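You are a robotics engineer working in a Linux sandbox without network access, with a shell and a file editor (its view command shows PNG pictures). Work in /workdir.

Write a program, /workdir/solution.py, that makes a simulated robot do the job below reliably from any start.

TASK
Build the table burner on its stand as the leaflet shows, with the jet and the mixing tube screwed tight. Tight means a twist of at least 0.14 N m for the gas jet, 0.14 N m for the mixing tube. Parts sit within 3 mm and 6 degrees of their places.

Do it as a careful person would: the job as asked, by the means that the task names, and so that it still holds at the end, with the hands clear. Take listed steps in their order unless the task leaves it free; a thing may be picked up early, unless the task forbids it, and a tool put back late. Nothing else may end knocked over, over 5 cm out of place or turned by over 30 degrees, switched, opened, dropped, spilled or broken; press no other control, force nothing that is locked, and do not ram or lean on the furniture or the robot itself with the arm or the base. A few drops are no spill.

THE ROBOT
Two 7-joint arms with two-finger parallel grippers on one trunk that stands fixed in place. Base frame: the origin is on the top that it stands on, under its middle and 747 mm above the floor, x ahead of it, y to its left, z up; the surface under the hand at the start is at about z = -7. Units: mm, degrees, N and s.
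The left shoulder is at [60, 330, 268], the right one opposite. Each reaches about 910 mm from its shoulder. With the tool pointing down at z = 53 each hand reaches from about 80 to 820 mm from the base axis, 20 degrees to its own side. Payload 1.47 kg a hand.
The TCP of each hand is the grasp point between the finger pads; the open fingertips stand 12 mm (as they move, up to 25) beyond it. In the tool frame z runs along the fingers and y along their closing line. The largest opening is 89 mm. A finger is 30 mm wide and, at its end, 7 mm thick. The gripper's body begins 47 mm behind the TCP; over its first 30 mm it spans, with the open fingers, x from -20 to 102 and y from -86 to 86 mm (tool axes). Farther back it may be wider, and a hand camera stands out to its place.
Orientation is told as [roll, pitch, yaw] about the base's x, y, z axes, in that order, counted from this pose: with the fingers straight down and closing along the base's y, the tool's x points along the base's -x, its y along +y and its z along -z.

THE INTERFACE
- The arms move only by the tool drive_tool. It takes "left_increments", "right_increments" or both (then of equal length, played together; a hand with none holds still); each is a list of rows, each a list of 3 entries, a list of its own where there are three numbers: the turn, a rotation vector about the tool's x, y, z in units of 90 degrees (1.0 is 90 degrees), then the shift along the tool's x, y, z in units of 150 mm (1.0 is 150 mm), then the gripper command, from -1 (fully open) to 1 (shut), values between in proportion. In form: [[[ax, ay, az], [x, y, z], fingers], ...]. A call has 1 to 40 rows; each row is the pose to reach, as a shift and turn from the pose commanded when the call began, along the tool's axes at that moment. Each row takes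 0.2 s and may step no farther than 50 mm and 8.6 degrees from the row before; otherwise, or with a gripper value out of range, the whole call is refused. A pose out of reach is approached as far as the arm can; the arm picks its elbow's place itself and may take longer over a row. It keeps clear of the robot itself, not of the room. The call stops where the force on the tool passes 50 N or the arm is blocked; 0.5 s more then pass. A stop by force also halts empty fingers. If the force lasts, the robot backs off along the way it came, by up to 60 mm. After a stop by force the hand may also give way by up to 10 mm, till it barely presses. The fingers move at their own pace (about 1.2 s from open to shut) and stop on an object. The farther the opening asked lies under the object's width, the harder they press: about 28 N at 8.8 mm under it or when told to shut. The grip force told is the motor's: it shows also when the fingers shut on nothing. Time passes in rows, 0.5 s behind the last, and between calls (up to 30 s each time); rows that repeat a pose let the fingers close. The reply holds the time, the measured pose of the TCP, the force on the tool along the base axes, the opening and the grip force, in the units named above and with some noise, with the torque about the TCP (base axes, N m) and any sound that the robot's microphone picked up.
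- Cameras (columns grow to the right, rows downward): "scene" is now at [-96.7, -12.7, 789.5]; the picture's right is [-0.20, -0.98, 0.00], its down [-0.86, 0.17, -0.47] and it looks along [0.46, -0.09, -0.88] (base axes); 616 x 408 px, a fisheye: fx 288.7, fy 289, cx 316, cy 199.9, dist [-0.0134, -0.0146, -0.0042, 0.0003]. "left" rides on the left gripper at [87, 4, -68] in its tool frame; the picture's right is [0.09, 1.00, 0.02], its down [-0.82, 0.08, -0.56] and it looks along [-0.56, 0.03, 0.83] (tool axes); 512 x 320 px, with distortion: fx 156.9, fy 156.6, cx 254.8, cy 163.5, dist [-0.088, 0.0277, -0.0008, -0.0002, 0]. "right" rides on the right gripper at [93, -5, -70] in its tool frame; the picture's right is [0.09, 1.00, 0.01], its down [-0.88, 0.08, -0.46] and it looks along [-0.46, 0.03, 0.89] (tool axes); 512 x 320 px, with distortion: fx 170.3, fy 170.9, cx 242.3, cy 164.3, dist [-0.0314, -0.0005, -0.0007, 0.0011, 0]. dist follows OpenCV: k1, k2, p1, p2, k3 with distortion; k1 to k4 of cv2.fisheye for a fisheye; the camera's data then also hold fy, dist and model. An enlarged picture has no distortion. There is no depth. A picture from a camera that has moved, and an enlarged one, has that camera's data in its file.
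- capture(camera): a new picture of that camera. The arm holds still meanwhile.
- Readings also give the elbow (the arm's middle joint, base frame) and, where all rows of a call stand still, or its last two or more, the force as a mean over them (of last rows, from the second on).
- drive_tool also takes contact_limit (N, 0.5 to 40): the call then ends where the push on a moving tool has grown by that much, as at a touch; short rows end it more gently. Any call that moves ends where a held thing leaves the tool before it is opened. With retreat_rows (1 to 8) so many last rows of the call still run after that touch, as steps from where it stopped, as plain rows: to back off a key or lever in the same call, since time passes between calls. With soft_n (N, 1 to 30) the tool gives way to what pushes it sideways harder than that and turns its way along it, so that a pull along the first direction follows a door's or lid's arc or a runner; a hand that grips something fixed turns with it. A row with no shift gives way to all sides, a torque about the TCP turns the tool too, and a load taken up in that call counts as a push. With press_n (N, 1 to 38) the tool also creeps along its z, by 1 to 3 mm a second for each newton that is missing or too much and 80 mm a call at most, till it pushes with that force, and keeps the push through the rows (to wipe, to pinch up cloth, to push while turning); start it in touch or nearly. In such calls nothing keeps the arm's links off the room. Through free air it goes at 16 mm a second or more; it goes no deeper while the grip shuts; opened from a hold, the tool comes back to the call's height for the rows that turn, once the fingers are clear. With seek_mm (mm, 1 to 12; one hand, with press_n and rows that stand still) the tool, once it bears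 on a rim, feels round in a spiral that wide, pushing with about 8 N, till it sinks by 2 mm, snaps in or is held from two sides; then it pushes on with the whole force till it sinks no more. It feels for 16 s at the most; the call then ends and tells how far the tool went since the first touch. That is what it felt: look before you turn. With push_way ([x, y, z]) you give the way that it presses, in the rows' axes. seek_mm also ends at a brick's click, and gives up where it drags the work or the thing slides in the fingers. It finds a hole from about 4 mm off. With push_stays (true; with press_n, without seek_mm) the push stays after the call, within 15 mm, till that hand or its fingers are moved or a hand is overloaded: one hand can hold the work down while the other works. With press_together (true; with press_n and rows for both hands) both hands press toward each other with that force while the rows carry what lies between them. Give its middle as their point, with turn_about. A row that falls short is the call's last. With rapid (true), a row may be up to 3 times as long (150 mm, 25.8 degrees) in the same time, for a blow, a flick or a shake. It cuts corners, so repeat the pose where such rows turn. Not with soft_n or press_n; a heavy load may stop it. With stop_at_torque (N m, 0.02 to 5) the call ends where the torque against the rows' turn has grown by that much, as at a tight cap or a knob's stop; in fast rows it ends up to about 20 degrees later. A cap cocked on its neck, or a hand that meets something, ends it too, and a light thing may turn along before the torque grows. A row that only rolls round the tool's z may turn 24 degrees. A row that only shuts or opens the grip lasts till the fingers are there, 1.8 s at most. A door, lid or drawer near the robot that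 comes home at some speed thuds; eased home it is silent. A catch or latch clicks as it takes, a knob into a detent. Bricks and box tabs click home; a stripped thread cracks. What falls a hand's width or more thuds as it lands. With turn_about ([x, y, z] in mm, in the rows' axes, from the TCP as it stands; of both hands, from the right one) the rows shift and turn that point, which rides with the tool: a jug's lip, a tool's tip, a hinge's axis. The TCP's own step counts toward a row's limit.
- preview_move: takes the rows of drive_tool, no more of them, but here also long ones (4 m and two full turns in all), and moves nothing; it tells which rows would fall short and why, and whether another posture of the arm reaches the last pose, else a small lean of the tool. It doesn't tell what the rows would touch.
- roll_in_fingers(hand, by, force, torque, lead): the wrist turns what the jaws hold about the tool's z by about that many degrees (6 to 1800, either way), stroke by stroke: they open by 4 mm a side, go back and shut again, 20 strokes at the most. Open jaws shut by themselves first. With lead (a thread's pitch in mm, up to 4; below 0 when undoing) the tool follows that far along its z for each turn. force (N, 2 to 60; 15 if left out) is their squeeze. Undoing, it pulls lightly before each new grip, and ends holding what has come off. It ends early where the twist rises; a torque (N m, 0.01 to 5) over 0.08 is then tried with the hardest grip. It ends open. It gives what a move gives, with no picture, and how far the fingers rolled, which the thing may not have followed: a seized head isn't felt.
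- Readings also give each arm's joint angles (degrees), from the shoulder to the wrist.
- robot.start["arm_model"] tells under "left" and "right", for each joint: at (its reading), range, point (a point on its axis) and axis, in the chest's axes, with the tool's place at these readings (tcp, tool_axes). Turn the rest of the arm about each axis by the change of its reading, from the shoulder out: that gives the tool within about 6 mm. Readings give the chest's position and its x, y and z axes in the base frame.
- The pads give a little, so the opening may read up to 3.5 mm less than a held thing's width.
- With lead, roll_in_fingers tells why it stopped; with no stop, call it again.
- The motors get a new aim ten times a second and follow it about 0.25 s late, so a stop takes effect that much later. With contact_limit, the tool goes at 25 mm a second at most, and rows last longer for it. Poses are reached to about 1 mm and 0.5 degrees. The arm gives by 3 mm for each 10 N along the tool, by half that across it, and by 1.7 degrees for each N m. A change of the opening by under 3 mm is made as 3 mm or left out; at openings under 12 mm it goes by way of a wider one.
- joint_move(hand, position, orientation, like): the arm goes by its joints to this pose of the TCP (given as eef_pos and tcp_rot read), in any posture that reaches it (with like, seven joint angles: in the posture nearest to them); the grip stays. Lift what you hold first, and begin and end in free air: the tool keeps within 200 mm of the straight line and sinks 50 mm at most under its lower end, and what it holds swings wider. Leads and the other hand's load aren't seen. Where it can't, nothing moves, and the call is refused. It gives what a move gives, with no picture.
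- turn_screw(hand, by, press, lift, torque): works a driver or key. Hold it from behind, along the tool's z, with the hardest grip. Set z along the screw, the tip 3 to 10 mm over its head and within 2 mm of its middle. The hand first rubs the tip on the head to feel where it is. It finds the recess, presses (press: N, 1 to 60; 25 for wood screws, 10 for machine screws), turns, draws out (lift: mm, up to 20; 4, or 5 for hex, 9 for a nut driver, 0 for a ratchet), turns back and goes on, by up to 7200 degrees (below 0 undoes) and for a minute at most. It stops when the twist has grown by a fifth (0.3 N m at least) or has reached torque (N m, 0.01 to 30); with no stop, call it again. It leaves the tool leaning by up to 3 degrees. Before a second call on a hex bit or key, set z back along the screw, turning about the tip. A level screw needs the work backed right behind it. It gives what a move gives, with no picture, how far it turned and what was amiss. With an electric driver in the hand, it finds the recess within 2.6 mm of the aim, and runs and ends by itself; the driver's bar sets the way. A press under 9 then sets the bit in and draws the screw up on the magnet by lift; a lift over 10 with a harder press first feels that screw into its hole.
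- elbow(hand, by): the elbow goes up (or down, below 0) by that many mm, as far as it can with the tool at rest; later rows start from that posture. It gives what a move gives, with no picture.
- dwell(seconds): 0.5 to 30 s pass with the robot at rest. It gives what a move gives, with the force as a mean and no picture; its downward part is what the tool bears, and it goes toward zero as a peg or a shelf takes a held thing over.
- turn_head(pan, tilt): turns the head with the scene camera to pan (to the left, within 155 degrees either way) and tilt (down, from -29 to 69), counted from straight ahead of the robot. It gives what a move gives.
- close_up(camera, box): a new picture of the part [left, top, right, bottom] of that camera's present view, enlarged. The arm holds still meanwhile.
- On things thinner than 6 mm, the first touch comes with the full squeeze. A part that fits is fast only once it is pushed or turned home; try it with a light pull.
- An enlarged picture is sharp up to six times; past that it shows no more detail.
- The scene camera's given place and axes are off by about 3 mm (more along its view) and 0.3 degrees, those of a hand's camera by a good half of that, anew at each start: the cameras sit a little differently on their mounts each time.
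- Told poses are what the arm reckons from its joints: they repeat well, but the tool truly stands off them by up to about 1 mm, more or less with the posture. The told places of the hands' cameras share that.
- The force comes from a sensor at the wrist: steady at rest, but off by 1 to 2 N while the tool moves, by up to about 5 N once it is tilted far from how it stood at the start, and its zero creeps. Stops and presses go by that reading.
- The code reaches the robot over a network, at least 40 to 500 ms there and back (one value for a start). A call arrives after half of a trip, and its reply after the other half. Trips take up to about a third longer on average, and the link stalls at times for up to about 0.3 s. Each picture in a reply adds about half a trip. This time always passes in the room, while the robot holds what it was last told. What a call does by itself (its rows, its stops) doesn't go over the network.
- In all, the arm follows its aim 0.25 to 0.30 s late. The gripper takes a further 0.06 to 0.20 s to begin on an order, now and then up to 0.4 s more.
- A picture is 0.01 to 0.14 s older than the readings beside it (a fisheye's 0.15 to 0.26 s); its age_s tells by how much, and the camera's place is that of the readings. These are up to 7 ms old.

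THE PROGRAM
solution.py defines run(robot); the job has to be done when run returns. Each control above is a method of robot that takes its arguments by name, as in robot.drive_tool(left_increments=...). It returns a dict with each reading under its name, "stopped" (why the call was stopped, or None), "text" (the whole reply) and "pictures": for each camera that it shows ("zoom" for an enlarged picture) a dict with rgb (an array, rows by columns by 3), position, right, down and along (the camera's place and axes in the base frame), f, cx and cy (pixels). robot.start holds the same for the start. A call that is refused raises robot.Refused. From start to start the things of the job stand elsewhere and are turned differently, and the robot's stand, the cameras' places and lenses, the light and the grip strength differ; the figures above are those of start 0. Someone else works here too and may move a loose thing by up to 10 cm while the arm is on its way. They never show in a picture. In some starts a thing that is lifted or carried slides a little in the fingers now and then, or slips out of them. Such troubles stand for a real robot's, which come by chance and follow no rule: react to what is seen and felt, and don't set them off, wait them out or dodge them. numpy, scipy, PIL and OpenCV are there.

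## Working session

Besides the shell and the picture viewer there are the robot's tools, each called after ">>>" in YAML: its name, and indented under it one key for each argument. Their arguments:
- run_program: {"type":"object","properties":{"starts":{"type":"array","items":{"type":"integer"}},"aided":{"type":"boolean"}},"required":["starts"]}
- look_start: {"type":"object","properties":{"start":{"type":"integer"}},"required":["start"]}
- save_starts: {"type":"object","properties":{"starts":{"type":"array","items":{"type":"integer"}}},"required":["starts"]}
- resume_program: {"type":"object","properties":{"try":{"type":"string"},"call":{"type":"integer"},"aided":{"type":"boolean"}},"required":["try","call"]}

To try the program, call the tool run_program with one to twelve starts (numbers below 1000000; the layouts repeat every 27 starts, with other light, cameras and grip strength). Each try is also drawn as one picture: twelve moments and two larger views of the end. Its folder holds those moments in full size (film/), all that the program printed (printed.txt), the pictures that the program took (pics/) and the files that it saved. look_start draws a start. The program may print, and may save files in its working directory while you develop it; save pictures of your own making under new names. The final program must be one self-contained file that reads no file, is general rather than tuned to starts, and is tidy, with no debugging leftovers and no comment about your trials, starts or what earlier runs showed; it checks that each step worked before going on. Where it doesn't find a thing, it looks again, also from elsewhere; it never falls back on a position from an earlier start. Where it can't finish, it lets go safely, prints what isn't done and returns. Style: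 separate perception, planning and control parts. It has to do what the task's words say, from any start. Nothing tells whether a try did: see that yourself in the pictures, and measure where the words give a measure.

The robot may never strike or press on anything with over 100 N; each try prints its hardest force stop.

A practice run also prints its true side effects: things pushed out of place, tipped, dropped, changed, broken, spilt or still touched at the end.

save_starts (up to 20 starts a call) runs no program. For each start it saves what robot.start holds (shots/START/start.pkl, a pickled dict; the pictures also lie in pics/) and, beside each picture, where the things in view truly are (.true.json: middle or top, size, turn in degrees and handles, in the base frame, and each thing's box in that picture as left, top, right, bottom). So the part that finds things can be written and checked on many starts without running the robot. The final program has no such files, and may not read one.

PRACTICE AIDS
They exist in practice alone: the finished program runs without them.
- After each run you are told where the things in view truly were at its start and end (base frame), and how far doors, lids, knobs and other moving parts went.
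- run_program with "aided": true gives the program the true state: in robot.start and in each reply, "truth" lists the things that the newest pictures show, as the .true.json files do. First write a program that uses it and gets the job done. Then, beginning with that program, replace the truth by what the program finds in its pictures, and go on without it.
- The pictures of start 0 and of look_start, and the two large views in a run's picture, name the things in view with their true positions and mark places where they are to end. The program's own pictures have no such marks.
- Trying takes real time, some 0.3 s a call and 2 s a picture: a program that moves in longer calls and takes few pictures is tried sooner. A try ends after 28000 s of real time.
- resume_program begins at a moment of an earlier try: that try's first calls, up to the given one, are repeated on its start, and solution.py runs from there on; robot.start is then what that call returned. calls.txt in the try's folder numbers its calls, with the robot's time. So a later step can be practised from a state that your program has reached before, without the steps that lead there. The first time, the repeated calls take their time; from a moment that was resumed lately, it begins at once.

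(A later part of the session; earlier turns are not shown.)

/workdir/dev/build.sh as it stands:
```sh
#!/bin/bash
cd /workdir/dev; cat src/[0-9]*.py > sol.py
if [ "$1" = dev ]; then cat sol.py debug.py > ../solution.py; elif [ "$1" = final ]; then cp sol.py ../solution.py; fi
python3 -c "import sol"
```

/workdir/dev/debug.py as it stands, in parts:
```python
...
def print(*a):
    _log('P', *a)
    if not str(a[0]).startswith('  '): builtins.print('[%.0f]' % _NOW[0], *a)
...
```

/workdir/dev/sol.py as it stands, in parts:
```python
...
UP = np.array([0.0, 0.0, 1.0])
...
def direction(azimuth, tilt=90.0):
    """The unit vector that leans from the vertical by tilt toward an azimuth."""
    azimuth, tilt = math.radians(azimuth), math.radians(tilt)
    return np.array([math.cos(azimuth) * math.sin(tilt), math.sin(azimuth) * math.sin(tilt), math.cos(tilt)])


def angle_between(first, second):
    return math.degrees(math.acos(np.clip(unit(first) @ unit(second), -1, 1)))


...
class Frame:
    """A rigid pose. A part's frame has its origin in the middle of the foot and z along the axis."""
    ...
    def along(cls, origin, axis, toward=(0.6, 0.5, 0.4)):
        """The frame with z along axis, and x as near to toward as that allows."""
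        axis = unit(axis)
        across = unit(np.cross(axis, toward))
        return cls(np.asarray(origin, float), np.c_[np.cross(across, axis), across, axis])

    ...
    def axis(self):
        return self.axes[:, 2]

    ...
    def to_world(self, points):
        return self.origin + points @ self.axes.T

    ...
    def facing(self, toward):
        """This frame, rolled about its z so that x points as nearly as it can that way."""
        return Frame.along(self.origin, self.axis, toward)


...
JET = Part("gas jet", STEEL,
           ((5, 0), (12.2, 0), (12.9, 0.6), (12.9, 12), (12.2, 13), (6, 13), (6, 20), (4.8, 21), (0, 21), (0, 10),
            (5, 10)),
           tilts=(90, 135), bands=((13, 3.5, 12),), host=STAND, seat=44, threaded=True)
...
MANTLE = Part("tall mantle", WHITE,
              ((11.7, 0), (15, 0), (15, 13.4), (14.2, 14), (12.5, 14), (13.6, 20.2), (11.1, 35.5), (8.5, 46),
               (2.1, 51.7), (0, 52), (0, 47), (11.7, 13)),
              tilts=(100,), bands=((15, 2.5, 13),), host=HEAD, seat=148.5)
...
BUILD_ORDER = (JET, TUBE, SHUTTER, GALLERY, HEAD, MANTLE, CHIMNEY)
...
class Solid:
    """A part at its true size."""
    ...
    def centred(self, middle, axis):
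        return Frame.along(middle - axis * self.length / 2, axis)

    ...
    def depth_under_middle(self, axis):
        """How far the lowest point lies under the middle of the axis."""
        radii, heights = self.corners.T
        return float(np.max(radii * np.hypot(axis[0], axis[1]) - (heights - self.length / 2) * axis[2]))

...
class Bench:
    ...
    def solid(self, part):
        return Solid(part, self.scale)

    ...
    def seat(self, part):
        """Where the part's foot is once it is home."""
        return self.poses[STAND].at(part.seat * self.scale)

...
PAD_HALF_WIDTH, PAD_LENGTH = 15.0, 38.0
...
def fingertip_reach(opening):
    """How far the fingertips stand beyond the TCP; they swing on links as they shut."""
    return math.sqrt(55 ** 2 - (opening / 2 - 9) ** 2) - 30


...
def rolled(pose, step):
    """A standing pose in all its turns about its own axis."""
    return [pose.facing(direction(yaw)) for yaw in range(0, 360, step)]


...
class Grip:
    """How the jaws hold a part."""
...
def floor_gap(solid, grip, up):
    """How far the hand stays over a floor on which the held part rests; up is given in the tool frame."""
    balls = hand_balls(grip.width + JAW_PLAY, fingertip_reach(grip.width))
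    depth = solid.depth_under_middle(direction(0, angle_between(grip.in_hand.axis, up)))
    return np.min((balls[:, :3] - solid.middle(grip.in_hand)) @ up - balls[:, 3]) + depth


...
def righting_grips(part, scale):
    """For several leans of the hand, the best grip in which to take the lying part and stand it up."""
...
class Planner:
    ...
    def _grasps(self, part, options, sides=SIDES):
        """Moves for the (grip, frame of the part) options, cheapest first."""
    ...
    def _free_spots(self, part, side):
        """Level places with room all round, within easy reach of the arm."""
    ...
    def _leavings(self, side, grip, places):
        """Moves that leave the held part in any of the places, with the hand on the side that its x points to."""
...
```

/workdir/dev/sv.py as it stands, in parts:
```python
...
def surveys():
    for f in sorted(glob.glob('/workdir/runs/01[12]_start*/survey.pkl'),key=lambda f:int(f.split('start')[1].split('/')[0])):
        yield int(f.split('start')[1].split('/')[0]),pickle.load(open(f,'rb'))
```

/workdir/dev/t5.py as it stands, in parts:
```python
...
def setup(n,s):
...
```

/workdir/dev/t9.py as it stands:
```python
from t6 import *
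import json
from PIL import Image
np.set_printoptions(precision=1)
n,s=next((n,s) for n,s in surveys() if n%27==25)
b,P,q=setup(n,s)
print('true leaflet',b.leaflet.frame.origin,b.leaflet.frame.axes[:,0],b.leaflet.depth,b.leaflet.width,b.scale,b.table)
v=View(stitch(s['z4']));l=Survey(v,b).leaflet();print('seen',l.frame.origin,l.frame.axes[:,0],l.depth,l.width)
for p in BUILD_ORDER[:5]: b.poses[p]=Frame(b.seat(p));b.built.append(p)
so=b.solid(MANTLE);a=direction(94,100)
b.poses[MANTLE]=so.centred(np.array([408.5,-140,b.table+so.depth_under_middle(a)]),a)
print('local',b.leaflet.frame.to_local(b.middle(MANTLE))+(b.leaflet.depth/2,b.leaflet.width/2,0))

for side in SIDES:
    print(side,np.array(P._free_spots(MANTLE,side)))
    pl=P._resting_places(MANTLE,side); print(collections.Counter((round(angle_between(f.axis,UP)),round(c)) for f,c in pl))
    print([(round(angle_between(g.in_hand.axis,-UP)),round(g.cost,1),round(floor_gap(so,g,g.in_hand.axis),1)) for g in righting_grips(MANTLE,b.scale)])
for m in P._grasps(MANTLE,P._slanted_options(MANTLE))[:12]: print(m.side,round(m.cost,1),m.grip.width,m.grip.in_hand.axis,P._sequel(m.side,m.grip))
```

```bash
cd /workdir/dev; cat src/60_job.py; cat debug.py
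```

```text
# ----------------------------------------------------------------------------------------------
# The job: where to look, and what to do in which order.
# ----------------------------------------------------------------------------------------------

class Lookout:
    """Aims the cameras and keeps the bench up to date."""
    SEARCH_ORDER = (GALLERY, TUBE, RING, SHUTTER, MANTLE, HEAD, JET, PEG, CHIMNEY)
    HEAD_POSES = ((0, 62), (0, 55), (8, 68), (-8, 58))
    CALIBRATION_LOOKS = ((0, 0, 260), (90, -22, 180), (160, 22, 170), (200, -18, 190), (270, 10, 165))
    SWEEP_SPOTS = ((300, 0), (330, 260), (330, -260), (330, 500), (330, -500), (170, 150), (170, -150),
                   (150, 520), (150, -520), (500, 330), (500, -330))
    FAIR, GOOD, SURE = 0.4, 0.52, 0.6       # scores of a hand camera's sightings

    def __init__(self, robot, bench, motion):
        self.robot, self.bench, self.motion = robot, bench, motion
        self.scene_camera, self.scene_frame, self.first_view = Camera(robot, "scene"), None, None
        self.head_poses = itertools.cycle(self.HEAD_POSES)
        self.has_bearings, self.finds = False, collections.defaultdict(list)

    def _overview(self):
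        self.motion.park()
        return stitch([self.scene_camera.enlarge(self.scene_frame, np.array([330.0, y, 0]), 275)
                       for y in (360, 0, -360)])

    def get_bearings(self):
        """Finds the leaflet and the stand, and measures the parts' scale and the cameras' errors on the stand."""
        bench, (pan, tilt) = self.bench, next(self.head_poses)
        self.robot.turn_head(pan=pan, tilt=tilt)
        self.scene_frame = camera_frame(self.robot.capture(camera="scene")["pictures"]["scene"])
        picture = self._overview()
        self.first_view = View(picture)
        survey = Survey(self.first_view, bench)
        bench.leaflet = survey.leaflet()
        if not bench.leaflet:
            raise Setback("the leaflet is not to be seen")
        sightings = {}
        for bench.scale in np.arange(0.92, 1.1, 0.025):
            sightings[bench.scale] = best_of(survey.sightings(STAND, (0,)))
        bench.scale = max(sightings, key=lambda scale: sightings[scale].score)
        bench.poses = {STAND: sightings[bench.scale].pose}
        self.survey(picture)

        seen = self.scene_frame.to_local(bench.middle(STAND))
        middle = self._calibrate_hands()
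        stand = bench.solid(STAND).centred(middle, UP)
        bench.table, bench.poses = stand.origin[2], {STAND: stand}
        turn, _ = Rotation.align_vectors(self.scene_frame.to_local(middle), seen)
        self.scene_camera.correction = Frame(np.zeros(3), turn.as_matrix())
        self.survey(picture)
        self.has_bearings = True

    def _calibrate_hands(self):
        bench, looks = self.bench, []
        solid, middle = bench.solid(STAND), bench.middle(STAND)
        for number, arm in enumerate(self.motion.arms.values()):
            for yaw, lean, distance in self.CALIBRATION_LOOKS:
                yaws = [(yaw + more) * (1 - 2 * number) for more in (0, -20, 20)]
                with contextlib.suppress(NoWay):
                    self._aim([arm], middle, yaws, [lean], distance)
                    view = arm.look(middle, solid.radius + 12)
                    sighting = locate(view, solid, bench.poses[STAND], (18, 15, 0), (20, 20, 0.3))
                    if sighting.score > self.FAIR:
                        sight = view.camera.to_local(solid.middle(sighting.pose)) / bench.scale
                        looks.append((number, view.camera, sight))
            if sum(look[0] == number for look in looks) < 3:
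                raise Setback(f"the {arm.side} hand's camera has too few views of the stand")
        middle, scale, corrections, miss = calibrate(looks)
        if miss > 1.5:
            raise Setback("the views of the stand do not agree")
        bench.scale = scale
        for arm, correction in zip(self.motion.arms.values(), corrections):
            arm.camera.correction = correction
        return middle

    def _aim(self, arms, point, yaws, leans, distance):
        """Brings the camera of one of the arms to bear on a point; returns that arm."""
        moves = [move for arm in arms for move in self.motion.planner.viewpoints(
            arm.side, [tool_for_look(arm.mount, point, yaw, lean, distance) for yaw in yaws for lean in leans])]
        return self.motion.enter(sorted(moves, key=lambda move: move.cost), "get a view")[0]

    def _aim_free_hand(self, point, distance):
        arms = [arm for arm in self.motion.arms.values() if not arm.grip]
        return self._aim(arms, point, range(0, 360, 30), (0,), distance)

    def survey(self, picture=None):
        """Finds everything on the table with the scene camera."""
        bench = self.bench
        survey = Survey(View(picture or self._overview(), self.scene_camera.correction), bench)
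        bench.leaflet = survey.leaflet() or bench.leaflet
        bench.boards = max(survey.boards(), bench.boards, key=len)
        stand = survey.find(STAND)
        if stand.score < survey.LEAST:
            raise Setback("the stand is not to be seen")
        bench.move_stand(stand.pose.origin)
        known = [STAND, *filter(bench.is_placed, BUILD_ORDER), *bench.built]
        for part in known:
            survey.account_for(part, bench.poses[part])
        known += [arm.grip.part for arm in self.motion.arms.values() if arm.grip]
        for part in sorted(self.SEARCH_ORDER, key=lambda part: part not in bench.poses):
            if part not in known:
                sighting = survey.find(part)
                if sighting.score > survey.LEAST:
                    bench.poses[part] = sighting.pose
                    survey.account_for(part, sighting.pose)

    def _suspects(self, part):
        """Poses that the part may have: as the scene camera suggests, then as the hands' cameras do."""
        bench = self.bench
        if part in bench.poses:
            yield bench.poses.pop(part)
        view = View(self._overview(), self.scene_camera.correction)
        changes = Survey(view, bench)
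        changes.skip_unchanged(self.first_view)
        yield from changes.suspects(part, 3)
        yield from Survey(view, bench).suspects(part, 4)
        for x, y in self.SWEEP_SPOTS:
            spot = np.array([x, y, bench.table])
            with contextlib.suppress(NoWay):
                yield from Survey(self._aim_free_hand(spot, 400).look(spot, 150), bench).suspects(part, 2)

    def search(self, part):
        """Finds a part that may lie anywhere and at any tilt, and makes sure of it from nearby.

        A place counts less for each earlier search that ended there.
        """
        bench, solid, tried, sightings = self.bench, self.bench.solid(part), [], []
        for pose in self._suspects(part):
            if not bench.is_possible(part, pose) or count_near(solid.middle(pose), tried):
                continue
            tried.append(solid.middle(pose))
            with contextlib.suppress(NoWay):
                arm = self._aim_free_hand(tried[-1], 210 + 1.5 * solid.extent)
                score = self.inspect(arm, part, pose, 24, range(0, 181, 15))
                if score:
                    score -= 0.1 * count_near(bench.middle(part), self.finds[part])
                    sightings.append(Sighting(bench.poses[part], score))
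                if score > self.SURE:
                    break
        if not sightings:
            raise Setback(f"the {part.name} is nowhere to be seen")
        bench.poses[part] = best_of(sightings).pose
        self.finds[part].append(bench.middle(part))

    def _screens(self, arm, part):
        """The things that may hide some of a part from the hand's camera."""
        bench = self.bench
        screens = [(bench.solid(other), bench.poses[other]) for other in bench.built if other is not part]
        if arm.grip and arm.grip.part is not part:
            screens.append((bench.solid(arm.grip.part), arm.tool @ arm.grip.in_hand))
        return screens

    def inspect(self, arm, part, guess, reach, tilts=()):
        """Measures a loose part near a guess, whichever way up it lies.

        Returns a score, with a bonus for bearing out the guess; 0 if the part is not there.
        """
        bench = self.bench
        solid = bench.solid(part)
        view = arm.look(solid.middle(guess), solid.extent + reach)
        sighting = locate(view, solid, guess, (reach, 10, 0 if is_standing(guess) else 12), (10, 10, 4),
                          self._screens(arm, part))
        other = locate_any_way_up(view, solid, {0, *part.tilts, *tilts}, guess, reach)
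        if 0.85 * other.score > sighting.score:
            sighting = other
        score = sighting.score + 0.12 * (guess.distance_to(sighting.pose) < 6 and guess.angle_to(sighting.pose) < 4)
        if score < self.GOOD or not bench.is_possible(part, sighting.pose):
            return 0.0
        pose = orient_by_holes(view, solid, sighting.pose) if part.holes else sighting.pose
        if abs(pose.axis[2]) > math.cos(math.radians(2)):
            pose = solid.centred(solid.middle(pose), UP * np.sign(pose.axis[2]))
        bench.poses[part] = pose.facing(guess.axes[:, 0])
        return score

    def inspect_grip(self, arm):
        """Measures how the held part lies in the jaws."""
        part = arm.grip.part
        solid, guess = self.bench.solid(part), arm.tool @ arm.grip.in_hand
        view = arm.look(solid.middle(guess), solid.extent + 6)
        sighting = best_of(locate(view, solid, guess.shifted(-sag * UP), (8, 5, 12), (3, 3, 3))
                           for sag in range(0, round(solid.length / 3), 10))
        if not arm.holds() or sighting.score < self.FAIR:
            raise Setback(f"the {part.name} is not in the jaws as it was")
        pose = orient_by_holes(view, solid, sighting.pose) if part.holes else sighting.pose
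        arm.grip = replace(arm.grip, in_hand=arm.tool.inverse() @ pose)

    def inspect_seat(self, arm, part):
        """Measures a part at its seat on the burner; tells whether it is there."""
        bench = self.bench
        solid, guess = bench.solid(part), Frame(bench.seat(part))
        view = arm.look(solid.middle(guess), solid.extent + 6)
        sighting = locate(view, solid, guess, (6, 5, 0), (3, 3, 2), self._screens(arm, part))
        if sighting.score < self.FAIR or not bench.is_possible(part, sighting.pose):
            return False
        bench.poses[part] = orient_by_holes(view, solid, sighting.pose) if part.holes else sighting.pose
        return True

    def inspect_mouth(self, arm):
        """Measures where the held part has to enter its host; x of that frame points toward the camera."""
        bench, part = self.bench, arm.grip.part
        solid, guess = bench.solid(part.host), Frame(bench.seat(part.host))
        view = arm.look(solid.middle(guess), solid.extent + 6)
        sighting = locate(view, solid, guess, (6, 0, 0), (3, 0.3, 0.5), self._screens(arm, part.host))
        if sighting.score < self.FAIR or abs(sighting.pose.origin[2] - guess.origin[2]) > 3:
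            raise Setback(f"the {part.host.name} is not in its place")
        mouth = np.r_[sighting.pose.at(solid.length)[:2], bench.mouth(part)[2]]
        return Frame.along(mouth, UP, view.eye - mouth)

    def review_burner(self):
        """Looks at the burner with a free hand, to learn where it stands and how far it is built."""
        bench = self.bench
        solid, guess = bench.solid(STAND), bench.poses[STAND]
        arm = self._aim_free_hand(np.r_[guess.origin[:2], bench.burner_top() - 30], 240)
        stand = locate(arm.look(bench.middle(STAND), solid.radius + 12), solid, guess, (12, 0, 0), (10, 0.1, 0.1),
                       self._screens(arm, STAND))
        if stand.score < self.FAIR:
            raise Setback("the stand is not where it was")
        bench.move_stand(stand.pose.origin)
        for part in reversed(BUILD_ORDER[:len(bench.built) + 1]):
            if self.inspect_seat(arm, part) and bench.is_placed(part):
                return
            if part in bench.built:
                bench.built.remove(part)
                del bench.poses[part]


class Job:
    """Builds the parts in, one after the other, and starts a step anew after a setback."""
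    SQUEEZE = 7.0           # how far under a part's width the jaws are asked to go
    TORQUE = 0.2            # N m
    PATIENCE = 8            # setbacks allowed for each step
    AIMS = ((0, 0), (-1, 0), (-0.3, 0.9), (-0.3, -0.9), (1, 0))     # where to try, round the middle of a mouth

    def __init__(self, robot):
        self.bench = Bench()
        self.motion = Motion(robot, self.bench)
        self.planner = self.motion.planner
        self.lookout = Lookout(robot, self.bench, self.motion)

    def reach_for(self, part):
        """Brings the open jaws round a loose part; returns the arm and the grip that it will have."""
        bench, solid = self.bench, self.bench.solid(part)
        for _ in range(4):
            arm, move = self.motion.enter(self.planner.grasps(part), f"get at the {part.name}")
            planned = bench.poses[part]
            if not self.lookout.inspect(arm, part, planned, 14):
                raise Setback(f"the {part.name} is not where it was seen")
            if planned.distance_to(bench.poses[part]) < 2.5 and planned.angle_to(bench.poses[part]) < 3:
                break
        else:
            raise Setback(f"the {part.name} does not keep still")
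        goal, planned = bench.poses[part] @ planned.inverse() @ move.goal, bench.poses[part]
        arm.asked_opening = move.grip.width + JAW_PLAY
        arm.glide(goal.shifted(-goal.axis * (move.entry.distance_to(move.goal) - 40)), 7)
        if not self.lookout.inspect(arm, part, planned, 6) or planned.distance_to(bench.poses[part]) > 4:
            raise Setback(f"the {part.name} has moved")
        goal = goal.shifted(bench.middle(part) - solid.middle(planned))
        arm.feel(goal, 4, 4)
        if arm.tool.distance_to(goal) > 3:
            raise Setback(f"something is in the way to the {part.name}")
        return arm, replace(move.grip, in_hand=arm.tool.inverse() @ goal @ move.grip.in_hand)

    def take(self, part):
        arm, grip = self.reach_for(part)
        arm.grip = grip
        arm.set_opening(grip.width - self.SQUEEZE)
        if not (arm.holds() and -3.5 < arm.opening - grip.width < 2):
            self.motion.release(arm)
            raise Setback(f"the jaws missed the {part.name}")
        del self.bench.poses[part]
        self.motion.withdraw(arm)
        return arm

    def put_down(self, arm):
        part, solid = arm.grip.part, self.bench.solid(arm.grip.part)
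        _, move = self.motion.enter(self.planner.set_downs(arm.side, arm.grip), f"put the {part.name} down")
        planned = move.goal @ arm.grip.in_hand
        with contextlib.suppress(Setback):
            self.lookout.inspect_grip(arm)
        goal = self._carrying(arm, planned.origin, planned.axis)
        arm.feel(goal.shifted(5 * UP), 4, 4)
        arm.feel(goal.shifted(-6 * UP), 3, 0.8)
        self.bench.poses[part] = solid.centred(solid.middle(arm.tool @ arm.grip.in_hand), planned.axis)
        self.motion.release(arm)

    @staticmethod
    def _carrying(arm, foot, axis):
        """The tool frame, nearest to the present one, that gives the held part this foot and axis."""
        now = arm.tool @ arm.grip.in_hand
        if angle_between(now.axis, axis) > 20:
            raise Setback(f"the {arm.grip.part.name} lies askew in the jaws")
        return Frame.along(foot, axis, now.axes[:, 0]) @ arm.grip.in_hand.inverse()

    def fit_in(self, arm):
        """Lowers the held part onto its seat, or onto the start of its thread, and lets go."""
        bench, part = self.bench, arm.grip.part
        purpose = f"bring the {part.name} over the stand"
        self.motion.enter(self.planner.fittings(arm.side, arm.grip), purpose)
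        if part.holes and part.host.holes:
            self.lookout.inspect_grip(arm)
            self.motion.enter(self.planner.fittings(arm.side, arm.grip, bench.poses[part.host].axes[:, 0]), purpose)
        self._line_up(arm, (0, 0, 12))
        if not any(self._lower(arm, aim) for aim in self.AIMS):
            raise Setback(f"the {part.name} does not go in")
        bench.poses[part] = arm.tool @ arm.grip.in_hand
        self.motion.release(arm)
        if not (self.lookout.inspect_seat(arm, part) and bench.is_placed(part)):
            raise Setback(f"the {part.name} does not sit right")

    def _line_up(self, arm, offset):
        self.lookout.inspect_grip(arm)
        goal = self._carrying(arm, self.lookout.inspect_mouth(arm).to_world(np.array(offset)), UP)
        arm.glide(goal, 8)
        return goal

    def _lower(self, arm, aim):
        """Feels the held part down. Tells whether it got as deep as it should, and lifts it again if not."""
        part = arm.grip.part
        above = self._line_up(arm, (*aim, 4))
        depth = self.bench.mouth(part)[2] - self.bench.seat(part)[2]
        home = above.shifted(-(depth + 4) * UP)
        for force in (3, 5):
            arm.feel(home.shifted(-4 * UP), force, 1)
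            if not arm.holds():
                raise Setback(f"the {part.name} has left the jaws")
            if arm.tool.origin[2] - home.origin[2] < (depth - 2 if part.threaded else 2.5):
                return True
        arm.glide(above.shifted(8 * UP), 8)
        return False

    def tighten(self, part):
        """Screws a part that stands on its thread until the twist rises, and sees that it is then home."""
        arm, move = self.motion.enter(self.planner.screw_holds(part), f"get at the {part.name}")
        arm.asked_opening = move.grip.width + JAW_PLAY
        arm.glide(move.entry.shifted(-40 * UP), 7)
        if not (self.lookout.inspect_seat(arm, part) and self.bench.is_placed(part)):
            raise Setback(f"the {part.name} is not on its thread")
        arm.feel(move.goal, 4, 4)
        if arm.tool.distance_to(move.goal) > 3:
            raise Setback(f"something is in the way to the {part.name}")
        tight = any(arm.screw(angle, self.TORQUE) for angle in (720, 540, 360))
        self.motion.withdraw(arm)
        seated = self.lookout.inspect_seat(arm, part) and self.bench.is_seated(part)
        if not (tight and seated):
            raise Setback(f"the {part.name} is not {'home' if tight else 'tight'}")

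    def build_in(self, part, in_doubt):
        bench = self.bench
        self.lookout.survey()
        if part.threaded:
            for other in self.planner.in_the_sweep(part):
                self.put_down(self.take(other))
        if not bench.is_placed(part):
            if in_doubt or part not in bench.poses:
                self.lookout.search(part)
            for _ in range(5):
                arm = self.take(part)
                if arm.grip.for_fitting:
                    break
                self.put_down(arm)
            else:
                raise Setback(f"the {part.name} will not stand")
            self.fit_in(arm)
        if part.threaded:
            self.tighten(part)
        bench.built.append(part)

    def come_clear(self):
        """Takes both hands out of the work, with whatever they still hold."""
        for arm in self.motion.arms.values():
            arm.settle(1)
            with contextlib.suppress(Setback):
                if arm.grip and not arm.holds():
                    self.motion.release(arm)
                elif arm.tool.origin[2] < self.bench.table + 280:
                    self.motion.withdraw(arm)

    def recover(self):
        """Learns how things stand after a setback, and frees the hands."""
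        self.come_clear()
        if self.lookout.has_bearings:
            self.lookout.survey()
            for arm in self.motion.arms.values():
                if arm.grip:
                    self.put_down(arm)
            self.lookout.review_burner()

    def finish(self):
        """Leaves both hands empty and clear, and tells how far the job got."""
        for arm in self.motion.arms.values():
            if arm.grip:
                with contextlib.suppress(Setback):
                    self.put_down(arm)
            if arm.grip:
                with contextlib.suppress(Setback):
                    arm.feel(arm.tool.shifted((self.bench.table - arm.tool.origin[2]) * UP), 4, 4)
                    self.motion.release(arm)
        for arm in self.motion.arms.values():
            with contextlib.suppress(Setback):
                self.motion.park(arm)
        left = [part.name for part in BUILD_ORDER if part not in self.bench.built]
        print(f"Not done: {', '.join(left)}." if left else "The burner is built.")

    def run(self):
        setbacks, shaken = collections.Counter(), False
        while len(self.bench.built) < len(BUILD_ORDER):
            try:
                if shaken:
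                    self.recover()
                if not self.lookout.has_bearings:
                    self.lookout.get_bearings()
                self.build_in(BUILD_ORDER[len(self.bench.built)], shaken)
                shaken = False
            except Setback as setback:
                print(f"Setback: {setback}.")
                shaken = True
                setbacks[len(self.bench.built)] += 1
                if setbacks[len(self.bench.built)] > self.PATIENCE:
                    self.come_clear()
                    break
        self.finish()


def run(robot):
    Job(robot).run()


# ======== development logging (not part of the final program) ========
import pickle, time, traceback, builtins, sys
np.set_printoptions(precision=2, suppress=True, linewidth=200)
_LOG = []; _REC = []; _T = {}; _NOW = [0]
def _log(*a):
    line = f"[{_NOW[0]:4.0f}] " + " ".join(str(x) for x in a); _LOG.append(line)
    with open('log.txt', 'a') as f: f.write(line + '\n')
def print(*a):
    _log('P', *a)
    if not str(a[0]).startswith('  '): builtins.print('[%.0f]' % _NOW[0], *a)
class _Spy:
    def __init__(s, r):
        s._r = r; s.start = r.start; s.Refused = r.Refused
        for t in r.start.get('truth', []): _T[t['name']] = t
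    def __getattr__(s, name):
        f = getattr(s._r, name)
        def call(**k):
            try: r = f(**k)
            except s._r.Refused as e:
                _log('  REFUSED', name, e); raise
            _NOW[0] = r.get('time', _NOW[0])
            side = k.get('hand') or ('left' if 'left_increments' in k else 'right' if 'right_increments' in k else None)
            if name == 'preview_move':
                if 'short' in r['text']: _log('  PREVIEW', r['text'][:200])
            elif side:
                extra = r['text'].split('head pan')[1].split('\n', 1)[1:] if 'head pan' in r['text'] else r['text']
                opts = {a: b for a, b in k.items() if a not in ('hand', 'position', 'orientation', 'like') and 'incr' not in a}
                _log('  .', name[:5], side[0], opts or '', r[side + '_eef_pos'], r[side + '_tcp_rot'], 'F', r[side + '_ft_force'], 'w', r[side + '_grip_width'], r[side + '_grasp_force'],
                     ('q %s dq %.0f' % (np.round(r[side + '_joint angles']).astype(int), abs(np.array(r[side + '_joint angles']) - k['like']).max())) if 'like' in k else '', *[e.replace('\n', ' | ').replace('the force on the tool changed by as much as was asked', 'TOUCH').replace('; the commanded pose is now the measured one', '')[:220] for e in extra])
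            for t in r.get('truth', []):
                o = _T.setdefault(t['name'], t)
                if 'board' not in t['name'] and (np.linalg.norm(np.subtract(o['centre'], t['centre'])) > 0.5 or abs(o['tilt'] - t['tilt']) > 0.5): _log('  T', t['name'], t['centre'], 'tilt', t['tilt']); _T[t['name']] = t
            return r
        return call
def _wrap(owner, name, after):
    f = getattr(owner, name) if owner else globals()[name]
    def g(*a, **k):
        t = time.process_time(); r = f(*a, **k); after(r, time.process_time() - t, *a, **k); return r
    if owner: setattr(owner, name, g)
    else: globals()[name] = g
def _ax(a): return 'az %.0f tilt %.1f' % (math.degrees(math.atan2(a[1], a[0])), angle_between(a, UP))
def _init(r, t, self, part, scale): self.name = part.name; self.scale = scale
_wrap(Solid, '__init__', _init)
def _vinit(r, t, self, picture, correction=None): self.picture = picture
_wrap(View, '__init__', _vinit)
def _loc(r, t, view, solid, guess, reach, slack, screens=()):
    who = sys._getframe(2).f_code.co_name
    _log(f' LOC{len(_REC)}', who, solid.name, 'score %.2f' % r.score, 'foot', r.pose.origin, 'd', solid.middle(r.pose) - solid.middle(guess), _ax(r.pose.axis), 'dang %.1f' % angle_between(guess.axis, r.pose.axis))
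    _REC.append(dict(who=who, pic=dict(view.picture, rgb=np.uint8(view.rgb)), cam=(view.camera.origin, view.camera.axes), part=solid.name, scale=solid.scale, guess=(guess.origin, guess.axes), pose=(r.pose.origin, r.pose.axes), score=r.score, reach=reach, slack=slack,
                     screens=[(s.name, p.origin, p.axes) for s, p in screens], tools={s: (a.tool.origin, a.tool.axes, a.opening) for s, a in _JOB[0].motion.arms.items()}))
_wrap(None, 'locate', _loc)
_wrap(None, 'calibrate', lambda r, t, *a: _log(' CAL', r[0], 'scale %.4f' % r[1], *[c.origin for c in r[2]], 'miss %.2f' % r[3]))
_wrap(None, 'locate_any_way_up', lambda r, t, *a: _log(' ANY %.2f' % r.score, r.pose.origin, _ax(r.pose.axis)))
_wrap(None, 'find_holes', lambda r, t, *a: _log(' HOLES %.2f' % r.score, _ax(r.pose.axes[:, 0])))
def _find(r, t, self, part, *a, **k):
    if r.pose is not self.bench.poses.get(part) or r.score < .42: _log(' FIND', part.name, r.pose.origin, _ax(r.pose.axis), '%.2f %.1fs' % (r.score, t))
_wrap(Survey, 'find', _find)
def _gr(r, t, self, part, *a, **k):
    m = r[0] if r else None
    _log(' GRASPS', part.name, len(r), '%.1fs' % t, m and f'{m.side} cost {m.cost:.1f} w {m.grip.width:.1f} slant {angle_between(m.grip.in_hand.axis, -UP):.0f} lean {angle_between(m.goal.axis, -UP):.0f} camup {m.goal.axes[2, 0]:.1f} fit {m.grip.for_fitting} {m.grip.in_hand.origin}')
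_wrap(Planner, 'grasps', _gr)
_wrap(Lookout, 'inspect_grip', lambda r, t, self, arm: _log(' INHAND', arm.grip.in_hand.origin, arm.grip.in_hand.axis * 57.3))
_wrap(Arm, 'carry', lambda r, t, self, q: _log(' CARRIED', np.round(self.posture - q)))
_sw = Arm.swing
def _swing(self, q):
    if self.grip: _log(' SWING-LOADED', np.round(self.posture - q), 'dist %.0f' % self.tool.distance_to(self.chain.tool(q)))
    _sw(self, q)
Arm.swing = _swing
_BADAIM = 0.6
if _BADAIM:
    _lw = Job._lower; _bad = set()
    def _lower(self, arm, aim):
        if arm.grip.part is CHIMNEY and not _bad:
            _bad.add(1); g = np.random.default_rng()
            if g.random() < _BADAIM:
                aim = 3.5 * direction(g.uniform(0, 360))[:2]; print('TEST bad aim', aim)
                if not _lw(self, arm, aim) and g.random() < 0.5: raise Setback('TEST does not go in')
                else: return arm.tool.origin[2] < self.bench.seat(CHIMNEY)[2] + arm.grip.in_hand.origin[2] + 5
        return _lw(self, arm, aim)
    Job._lower = _lower
_DROPS = 0.2
if _DROPS:
    _df = Arm._drive_freely; _dropped = set(); _rng = np.random.default_rng()
    def _dropper(self, rows):
        if self.grip and sys._getframe(1).f_code.co_name == 'carry' and self.grip.part not in _dropped and len(rows) > 5:
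            _dropped.add(self.grip.part)
            if _rng.random() < _DROPS:
                k = _rng.integers(1, min(len(rows) - 3, 12)); g = 1 - 2 * (self.grip.width + 8) / 89
                self._drive(rows[:k] + [[a, b, g] for a, b, _ in rows[k:k + 4]]); self.asked_opening = self.grip.width + 8
                raise Setback(f'TEST DROP of the {self.grip.part.name} at {np.round(self.tool.origin)}')
        _df(self, rows)
    Arm._drive_freely = _dropper
_JOB = []
_wrap(Job, '__init__', lambda r, t, self, *a: _JOB.append(self))
_run = run
def run(robot):
    t = time.time()
    try: _run(_Spy(robot))
    except Exception: _log(traceback.format_exc()); builtins.print(traceback.format_exc()[-700:])
    builtins.print('real %.0f s, cpu %.0f s, sim %.0f s' % (time.time() - t, time.process_time(), _NOW[0]))
    pickle.dump(_REC, open('rec.pkl', 'wb'))
```

```bash
cd /workdir/dev; export OMP_NUM_THREADS=1 OPENBLAS_NUM_THREADS=1; cat t6.py; ./build.sh; time python3 t9.py
```

```text
# planner chain simulation: layouts' own poses (mode 0) or random drops (mode 1)
from t5 import *
def chain(b,P,q,part):
    out=[];q0=dict(q)
    for k in range(5):
        t=time.time();ms=P.grasps(part);t=time.time()-t
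        m=None
        for c in ms[:8]:
            try: P.route(c.side,c.posture,hand_balls(89,12));m=c;break
            except Setback: pass
        if m is None: out.append(f'NONE({len(ms)})');break
        ew='E' if abs(m.grip.in_hand.axis[1])>.3 else ''
        out.append(f'{m.side[0]}{ew} c{m.cost:.1f} w{m.grip.width:.0f} s{angle_between(m.grip.in_hand.axis,-UP):.0f} l{angle_between(m.goal.axis,-UP)*np.sign(m.goal.axes[2,0]+1e-3):.0f} {t:.0f}s')
        if m.grip.for_fitting: break
        q[m.side]=m.posture
        sd=P.set_downs(m.side,m.grip)
        if not sd: out.append('NOSD');break
        b.poses[part]=sd[0].goal@m.grip.in_hand;q[m.side]=sd[0].posture
        out[-1]+=f' >{angle_between(b.poses[part].axis,UP):.0f}({sd[0].cost:.1f})'
    else: out.append('LOOP')
    q.update(q0);return ' | '.join(out)
if __name__=='__main__':
  rng=np.random.default_rng(int(sys.argv[1]))
  for n,s in itertools.islice(surveys(),int(sys.argv[1]),None,2):
    b,P,q=setup(n,s)
    if sys.argv[2]=='0':
      for part in BUILD_ORDER:
        if not is_standing(b.poses[part]): print(n,part.name[-7:],chain(b,P,q,part),flush=True)
        b.poses[part]=Frame(b.seat(part));b.built.append(part)
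    else:
        i=rng.integers(7);part=BUILD_ORDER[i];so=b.solid(part)
        for p in BUILD_ORDER[:i]: b.poses[p]=Frame(b.seat(p));b.built.append(p)
        while 1:
            tilt=rng.choice(part.tilts+((180,) if part is SHUTTER else ()));a=direction(rng.uniform(0,360),tilt)
            c=np.array([rng.uniform(120,600),rng.uniform(-550,550),0.]);c[2]=b.ground(c)+so.depth_under_middle(a)+.3
            pose=so.centred(c,a)
            if P.room(part).gaps(solid_balls(so,pose.shifted(2*UP))[None,:,:3],0)[0]>0: break
        b.poses[part]=pose
        print(n,part.name[-7:],c,tilt,chain(b,P,q,part),flush=True)
true leaflet [512.  80.  -4.] [1.  0.1 0. ] 202.0 440.0 0.9354838709677419 -4.0
seen [525.7  82.6  -4. ] [ 1.  0. -0.] 202.6251793766159 442.4130554074583
local [-13.9   5.7  11.8]
left [[450. 405.  -4.]
 [405. 450.  -4.]
 [495. 450.  -4.]
 [315. 180.  -4.]]
Counter({(0, 3): 54, (180, 33): 54, (0, 2): 18, (180, 32): 18})
[(88, np.float64(8.3), np.float64(-50.7)), (88, np.float64(8.3), np.float64(-109.7)), (81, np.float64(8.3), np.float64(-32.9)), (81, np.float64(8.3), np.float64(-98.3)), (75, np.float64(8.0), np.float64(-23.7)), (75, np.float64(8.0), np.float64(-93.5)), (68, np.float64(8.0), np.float64(-18.9)), (68, np.float64(8.0), np.float64(-80.4)), (55, np.float64(3.0), np.float64(0.9)), (55, np.float64(8.0), np.float64(-53.7)), (45, np.float64(3.0), np.float64(0.9)), (45, np.float64(8.0), np.float64(-31.9)), (37, np.float64(3.2), np.float64(1.0)), (37, np.float64(8.0), np.float64(-14.2))]
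right [[ 420. -450.   -4.]
 [ 450. -330.   -4.]
 [ 450. -390.   -4.]
 [ 450. -270.   -4.]]
Counter({(0, 3): 72, (180, 33): 72})
[(88, np.float64(8.3), np.float64(-50.7)), (88, np.float64(8.3), np.float64(-109.7)), (81, np.float64(8.3), np.float64(-32.9)), (81, np.float64(8.3), np.float64(-98.3)), (75, np.float64(8.0), np.float64(-23.7)), (75, np.float64(8.0), np.float64(-93.5)), (68, np.float64(8.0), np.float64(-18.9)), (68, np.float64(8.0), np.float64(-80.4)), (55, np.float64(3.0), np.float64(0.9)), (55, np.float64(8.0), np.float64(-53.7)), (45, np.float64(3.0), np.float64(0.9)), (45, np.float64(8.0), np.float64(-31.9)), (37, np.float64(3.2), np.float64(1.0)), (37, np.float64(8.0), np.float64(-14.2))]
left 10.5 50.407561141814014 [-0.   1.   0.2] (inf, False)
right 11.0 50.407561141814014 [-0.   1.   0.2] (inf, False)
right 12.4 28.064516129032256 [0.9 0.  0.4] (inf, False)
left 12.6 28.064516129032256 [-0.9 -0.   0.4] (np.float64(35.976583057927265), False)
right 12.7 28.064516129032256 [-0.9 -0.   0.4] (np.float64(35.01050596578217), False)
left 12.9 28.064516129032256 [0.9 0.  0.4] (inf, False)
right 14.1 28.064516129032256 [0.8 0.  0.6] (np.float64(39.38330327731725), False)
right 14.2 28.064516129032256 [1.  0.  0.2] (inf, False)
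right 14.2 28.064516129032256 [-0.8 -0.   0.6] (np.float64(34.627297320271744), False)
left 14.3 28.064516129032256 [-1.  -0.   0.2] (np.float64(35.89800552596001), False)
right 14.5 28.064516129032256 [0.9 0.  0.4] (inf, False)
right 14.5 28.064516129032256 [-1.  -0.   0.2] (np.float64(36.852777346427054), False)
real	0m5.721s
user	0m5.617s
sys	0m0.160s
```

```bash
cd /workdir/dev; export OMP_NUM_THREADS=1 OPENBLAS_NUM_THREADS=1; cat > t10.py <<'E'
from t6 import *
np.set_printoptions(precision=1,suppress=True)
n,s=next((n,s) for n,s in surveys() if n%27==25)
b,P,q=setup(n,s)
for p in BUILD_ORDER[:5]: b.poses[p]=Frame(b.seat(p));b.built.append(p)
for scale in (0.92,0.935,0.96,1.0,1.08):
  b.scale=scale
  for part in BUILD_ORDER:
    side='right';solid=b.solid(part);spots=P._free_spots(part,side)
    standing=[(f,0) for sp in spots for f in rolled(Frame(sp),20)]
    lying=[solid.centred(spot + solid.depth_under_middle(axis) * UP, axis).facing(UP) for spot in spots for axis in (direction(yaw, part.tilts[0]) for yaw in range(0, 360, 20))]
    out=[]
    for g in righting_grips(part,scale):
        L=P._leavings(side,g,standing)
        G=P._grasps(part,[(g,f) for f in lying],[side])
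        if L: out.append(f"s{angle_between(g.in_hand.axis,-UP)*np.sign(g.in_hand.axis[0]):.0f}:{len(L)}/{len(G)} z{(lying[0].axes@g.in_hand.axes[2])[2]:.1f}")
    print(scale,part.name[-7:],*out)
E
python3 t10.py
```

```text
0.92 gas jet s71:9/48 z-0.9 s45:32/0 z-0.7 s35:41/0 z-0.6 s27:46/0 z-0.5
0.92 ng tube s86:5/48 z-1.0 s79:4/48 z-0.9 s53:23/0 z-0.7 s43:31/0 z-0.6 s-43:32/13 z-0.6 s35:44/0 z-0.5 s-35:31/7 z-0.5
0.92 shutter s78:5/50 z-1.0 s71:9/45 z-0.9 s65:9/40 z-0.9 s58:13/38 z-0.8 s45:32/0 z-0.7 s35:39/0 z-0.6 s-35:31/15 z-0.6 s27:51/0 z-0.5 s-27:41/7 z-0.5
0.92 gallery s74:7/52 z-1.0 s67:11/44 z-0.9 s61:12/38 z-0.9 s54:19/35 z-0.8 s41:26/23 z-0.7 s-41:31/20 z-0.7 s31:47/0 z-0.6 s-31:39/15 z-0.6 s23:56/0 z-0.5 s-23:50/7 z-0.5
0.92 er head s78:5/50 z-1.0 s71:8/49 z-0.9 s65:10/38 z-0.9 s58:13/37 z-0.8 s45:31/0 z-0.7 s35:39/0 z-0.6 s-35:31/15 z-0.6 s27:51/0 z-0.5 s-27:38/7 z-0.5
0.92  mantle s55:16/0 z-0.7 s45:32/0 z-0.6 s37:40/0 z-0.5
0.92 chimney s78:9/50 z-1.0 s-78:16/58 z-1.0 s71:13/40 z-0.9 s-71:20/40 z-0.9 s65:17/38 z-0.9 s-65:25/35 z-0.9 s58:29/35 z-0.8 s-58:35/26 z-0.8 s45:43/0 z-0.7 s-45:39/22 z-0.7 s35:49/0 z-0.6 s-35:44/13 z-0.6 s27:55/0 z-0.5 s-27:50/8 z-0.5
0.935 gas jet s71:9/49 z-0.9 s45:32/0 z-0.7 s35:41/0 z-0.6 s27:46/0 z-0.5
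0.935 ng tube s86:5/48 z-1.0 s79:4/48 z-0.9 s53:22/0 z-0.7 s43:30/0 z-0.6 s-43:32/12 z-0.6 s35:44/0 z-0.5 s-35:31/7 z-0.5
0.935 shutter s78:6/50 z-1.0 s71:9/45 z-0.9 s65:9/40 z-0.9 s58:13/38 z-0.8 s45:32/0 z-0.7 s35:39/0 z-0.6 s-35:31/15 z-0.6 s27:51/0 z-0.5 s-27:41/7 z-0.5
0.935 gallery s74:8/52 z-1.0 s67:11/45 z-0.9 s61:12/39 z-0.9 s54:19/35 z-0.8 s41:26/23 z-0.7 s-41:30/20 z-0.7 s31:47/0 z-0.6 s-31:39/15 z-0.6 s23:56/0 z-0.5 s-23:50/7 z-0.5
0.935 er head s78:5/50 z-1.0 s71:8/48 z-0.9 s65:10/38 z-0.9 s58:12/37 z-0.8 s45:31/0 z-0.7 s35:38/0 z-0.6 s-35:31/15 z-0.6 s27:51/0 z-0.5 s-27:38/7 z-0.5
0.935  mantle s55:16/0 z-0.7 s45:32/0 z-0.6 s37:39/0 z-0.5
0.935 chimney s78:10/50 z-1.0 s-78:16/58 z-1.0 s71:13/40 z-0.9 s-71:20/40 z-0.9 s65:17/36 z-0.9 s-65:31/35 z-0.9 s58:29/36 z-0.8 s-58:35/27 z-0.8 s45:43/0 z-0.7 s-45:39/21 z-0.7 s35:49/0 z-0.6 s-35:44/13 z-0.6 s27:55/0 z-0.5 s-27:51/8 z-0.5
0.96 gas jet s71:9/49 z-0.9 s45:32/0 z-0.7 s35:41/0 z-0.6 s27:46/0 z-0.5
0.96 ng tube s79:4/48 z-0.9 s73:6/43 z-0.9 s53:22/0 z-0.7 s43:30/0 z-0.6 s-43:32/11 z-0.6 s35:44/0 z-0.5 s-35:31/7 z-0.5
0.96 shutter s78:6/50 z-1.0 s71:9/44 z-0.9 s65:10/40 z-0.9 s58:12/37 z-0.8 s45:32/0 z-0.7 s35:39/0 z-0.6 s-35:31/15 z-0.6 s27:51/0 z-0.5 s-27:39/7 z-0.5
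0.96 gallery s74:8/52 z-1.0 s67:14/47 z-0.9 s61:13/39 z-0.9 s54:19/35 z-0.8 s41:26/23 z-0.7 s-41:30/20 z-0.7 s31:48/0 z-0.6 s-31:41/14 z-0.6 s23:56/0 z-0.5 s-23:51/7 z-0.5
0.96 er head s78:5/49 z-1.0 s71:8/48 z-0.9 s65:10/40 z-0.9 s58:12/37 z-0.8 s45:31/0 z-0.7 s35:39/0 z-0.6 s-35:31/15 z-0.6 s27:51/0 z-0.5 s-27:38/7 z-0.5
0.96  mantle s75:6/41 z-0.9 s68:13/37 z-0.8 s55:16/0 z-0.7 s45:32/0 z-0.6 s37:39/0 z-0.5
0.96 chimney s78:10/50 z-1.0 s-78:16/57 z-1.0 s71:13/40 z-0.9 s-71:21/39 z-0.9 s65:16/34 z-0.9 s-65:30/32 z-0.9 s58:29/35 z-0.8 s-58:35/26 z-0.8 s45:43/17 z-0.7 s-45:39/21 z-0.7 s35:49/0 z-0.6 s-35:44/12 z-0.6 s27:55/0 z-0.5 s-27:52/8 z-0.5
1.0 gas jet s71:9/49 z-0.9 s65:10/40 z-0.9 s45:32/0 z-0.7 s35:40/0 z-0.6 s27:46/0 z-0.5 s-27:41/8 z-0.5
1.0 ng tube s86:5/48 z-1.0 s79:5/48 z-0.9 s73:6/43 z-0.9 s53:22/0 z-0.7 s-53:24/25 z-0.7 s43:29/0 z-0.6 s-43:32/10 z-0.6 s35:44/0 z-0.5 s-35:30/7 z-0.5
1.0 shutter s78:6/49 z-1.0 s71:9/44 z-0.9 s65:10/39 z-0.9 s58:12/34 z-0.8 s45:32/0 z-0.7 s35:39/0 z-0.6 s-35:30/14 z-0.6 s27:51/0 z-0.5 s-27:39/7 z-0.5
1.0 gallery s74:8/51 z-1.0 s67:12/44 z-0.9 s61:13/38 z-0.9 s54:18/35 z-0.8 s41:26/23 z-0.7 s-41:30/19 z-0.7 s31:48/0 z-0.6 s-31:41/13 z-0.6 s23:56/0 z-0.5 s-23:47/8 z-0.5
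1.0 er head s78:5/49 z-1.0 s71:8/47 z-0.9 s65:10/40 z-0.9 s58:12/37 z-0.8 s45:31/0 z-0.7 s35:40/0 z-0.6 s-35:30/15 z-0.6 s27:51/0 z-0.5 s-27:38/7 z-0.5
1.0  mantle s75:6/42 z-0.9 s68:13/37 z-0.8 s55:16/0 z-0.7 s45:32/0 z-0.6 s37:39/0 z-0.5
1.0 chimney s78:10/50 z-1.0 s-78:17/56 z-1.0 s71:13/40 z-0.9 s-71:20/40 z-0.9 s65:17/34 z-0.9 s-65:31/32 z-0.9 s58:30/37 z-0.8 s-58:35/27 z-0.8 s45:42/17 z-0.7 s-45:40/20 z-0.7 s35:49/0 z-0.6 s-35:44/12 z-0.6 s27:55/0 z-0.5 s-27:52/7 z-0.5
1.08 gas jet s71:9/45 z-0.9 s65:10/37 z-0.9 s45:31/0 z-0.7 s35:39/0 z-0.6 s27:44/0 z-0.5 s-27:41/8 z-0.5
1.08 ng tube s86:4/47 z-1.0 s79:5/48 z-0.9 s73:9/39 z-0.9 s66:10/36 z-0.8 s53:22/0 z-0.7 s-53:24/20 z-0.7 s43:28/0 z-0.6 s-43:31/10 z-0.6 s35:43/0 z-0.5 s-35:29/7 z-0.5
1.08 shutter s78:6/49 z-1.0 s71:9/44 z-0.9 s65:10/40 z-0.9 s58:12/31 z-0.8 s45:32/0 z-0.7 s35:39/0 z-0.6 s-35:30/13 z-0.6 s27:51/0 z-0.5 s-27:40/7 z-0.5
1.08 gallery s74:8/51 z-1.0 s67:13/45 z-0.9 s61:12/37 z-0.9 s54:19/34 z-0.8 s41:27/23 z-0.7 s-41:30/18 z-0.7 s31:46/0 z-0.6 s-31:39/13 z-0.6 s23:56/0 z-0.5 s-23:48/8 z-0.5
1.08 er head s78:5/49 z-1.0 s71:7/46 z-0.9 s65:10/37 z-0.9 s58:12/37 z-0.8 s45:30/0 z-0.7 s35:43/0 z-0.6 s-35:29/13 z-0.6 s27:50/0 z-0.5 s-27:39/7 z-0.5
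1.08  mantle s75:6/42 z-0.9 s68:13/37 z-0.8 s55:15/0 z-0.7 s45:31/0 z-0.6 s37:37/0 z-0.5 s-37:30/6 z-0.5
1.08 chimney s78:12/50 z-1.0 s-78:16/58 z-1.0 s71:14/40 z-0.9 s-71:20/40 z-0.9 s65:18/34 z-0.9 s-65:31/32 z-0.9 s58:31/36 z-0.8 s-58:35/26 z-0.8 s45:43/16 z-0.7 s-45:39/20 z-0.7 s35:49/0 z-0.6 s-35:44/12 z-0.6 s27:55/0 z-0.5 s-27:52/8 z-0.5
```

```bash
cd /workdir/dev; export OMP_NUM_THREADS=1 OPENBLAS_NUM_THREADS=1; cat > t11.py <<'E'
from sol import *
for part,scale in ((MANTLE,0.92),(MANTLE,0.96),(JET,0.92)):
 solid=Solid(part,scale)
 for lean in (19,25,32,38):
  slant=part.tilts[0]-lean; axis=-direction(0,slant); up=-direction(0,-lean)
  print(part.name,scale,'lean',lean)
  for offset in np.arange(-12.5,13,2.5):
    row=[]
    for bite in (4,6,8,11,14,18):
        radius, low, high = scale * np.array(part.bands[0])
        tip = fingertip_reach(2 * radius)
        in_hand = Frame.along(np.array([offset, 0, tip - bite]) - axis * (low + high) / 2, axis, (1e-3, 0, -1))
        x, _, z = in_hand.to_world(np.arange(low, high)[:, None] * UP).T
        contact = np.sum((abs(x) < PAD_HALF_WIDTH - 1) & (z < tip - 1) & (z > tip - PAD_LENGTH))
        g=Grip(part,2*radius,in_hand)
        a,c=floor_gap(solid,g,axis),floor_gap(solid,g,up)
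        if contact>=6 and a>-7 and c>0: row.append(f'b{bite}:c{contact} {a:.1f} {c:.1f}')
    if row: print('  ',offset,' | '.join(row))
E
python3 t11.py
```

```text
tall mantle 0.92 lean 19
tall mantle 0.92 lean 25
tall mantle 0.92 lean 32
tall mantle 0.92 lean 38
tall mantle 0.96 lean 19
tall mantle 0.96 lean 25
tall mantle 0.96 lean 32
tall mantle 0.96 lean 38
gas jet 0.92 lean 19
gas jet 0.92 lean 25
gas jet 0.92 lean 32
gas jet 0.92 lean 38
```

```bash
cd /workdir/dev; export OMP_NUM_THREADS=1 OPENBLAS_NUM_THREADS=1; sed -i 's/slant=part.tilts\[0\]-lean; axis=-direction(0,slant); up=-direction(0,-lean)/slant=-(part.tilts[0]-lean); axis=-direction(0,slant); up=-direction(0,lean)/' t11.py; python3 t11.py
```

```text
tall mantle 0.92 lean 19
tall mantle 0.92 lean 25
   -10.0 b4:c9 -3.5 0.3
   -7.5 b4:c10 -5.9 1.4
tall mantle 0.92 lean 32
   -5.0 b4:c10 -3.6 0.5
   -2.5 b4:c10 -6.0 1.8 | b6:c10 -6.7 0.1
tall mantle 0.92 lean 38
tall mantle 0.96 lean 19
tall mantle 0.96 lean 25
   -10.0 b4:c10 -3.2 0.9
   -7.5 b4:c11 -5.6 2.0 | b6:c11 -6.1 0.2
tall mantle 0.96 lean 32
   -5.0 b4:c11 -3.3 1.1
   -2.5 b4:c11 -5.6 2.5 | b6:c11 -6.4 0.8
tall mantle 0.96 lean 38
gas jet 0.92 lean 19
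   -7.5 b4:c8 -1.3 0.8
   -5.0 b4:c8 -3.6 1.6
   -2.5 b4:c8 -6.0 2.4 | b6:c8 -6.6 0.5
gas jet 0.92 lean 25
   -2.5 b4:c8 -5.9 0.8
gas jet 0.92 lean 32
gas jet 0.92 lean 38
```

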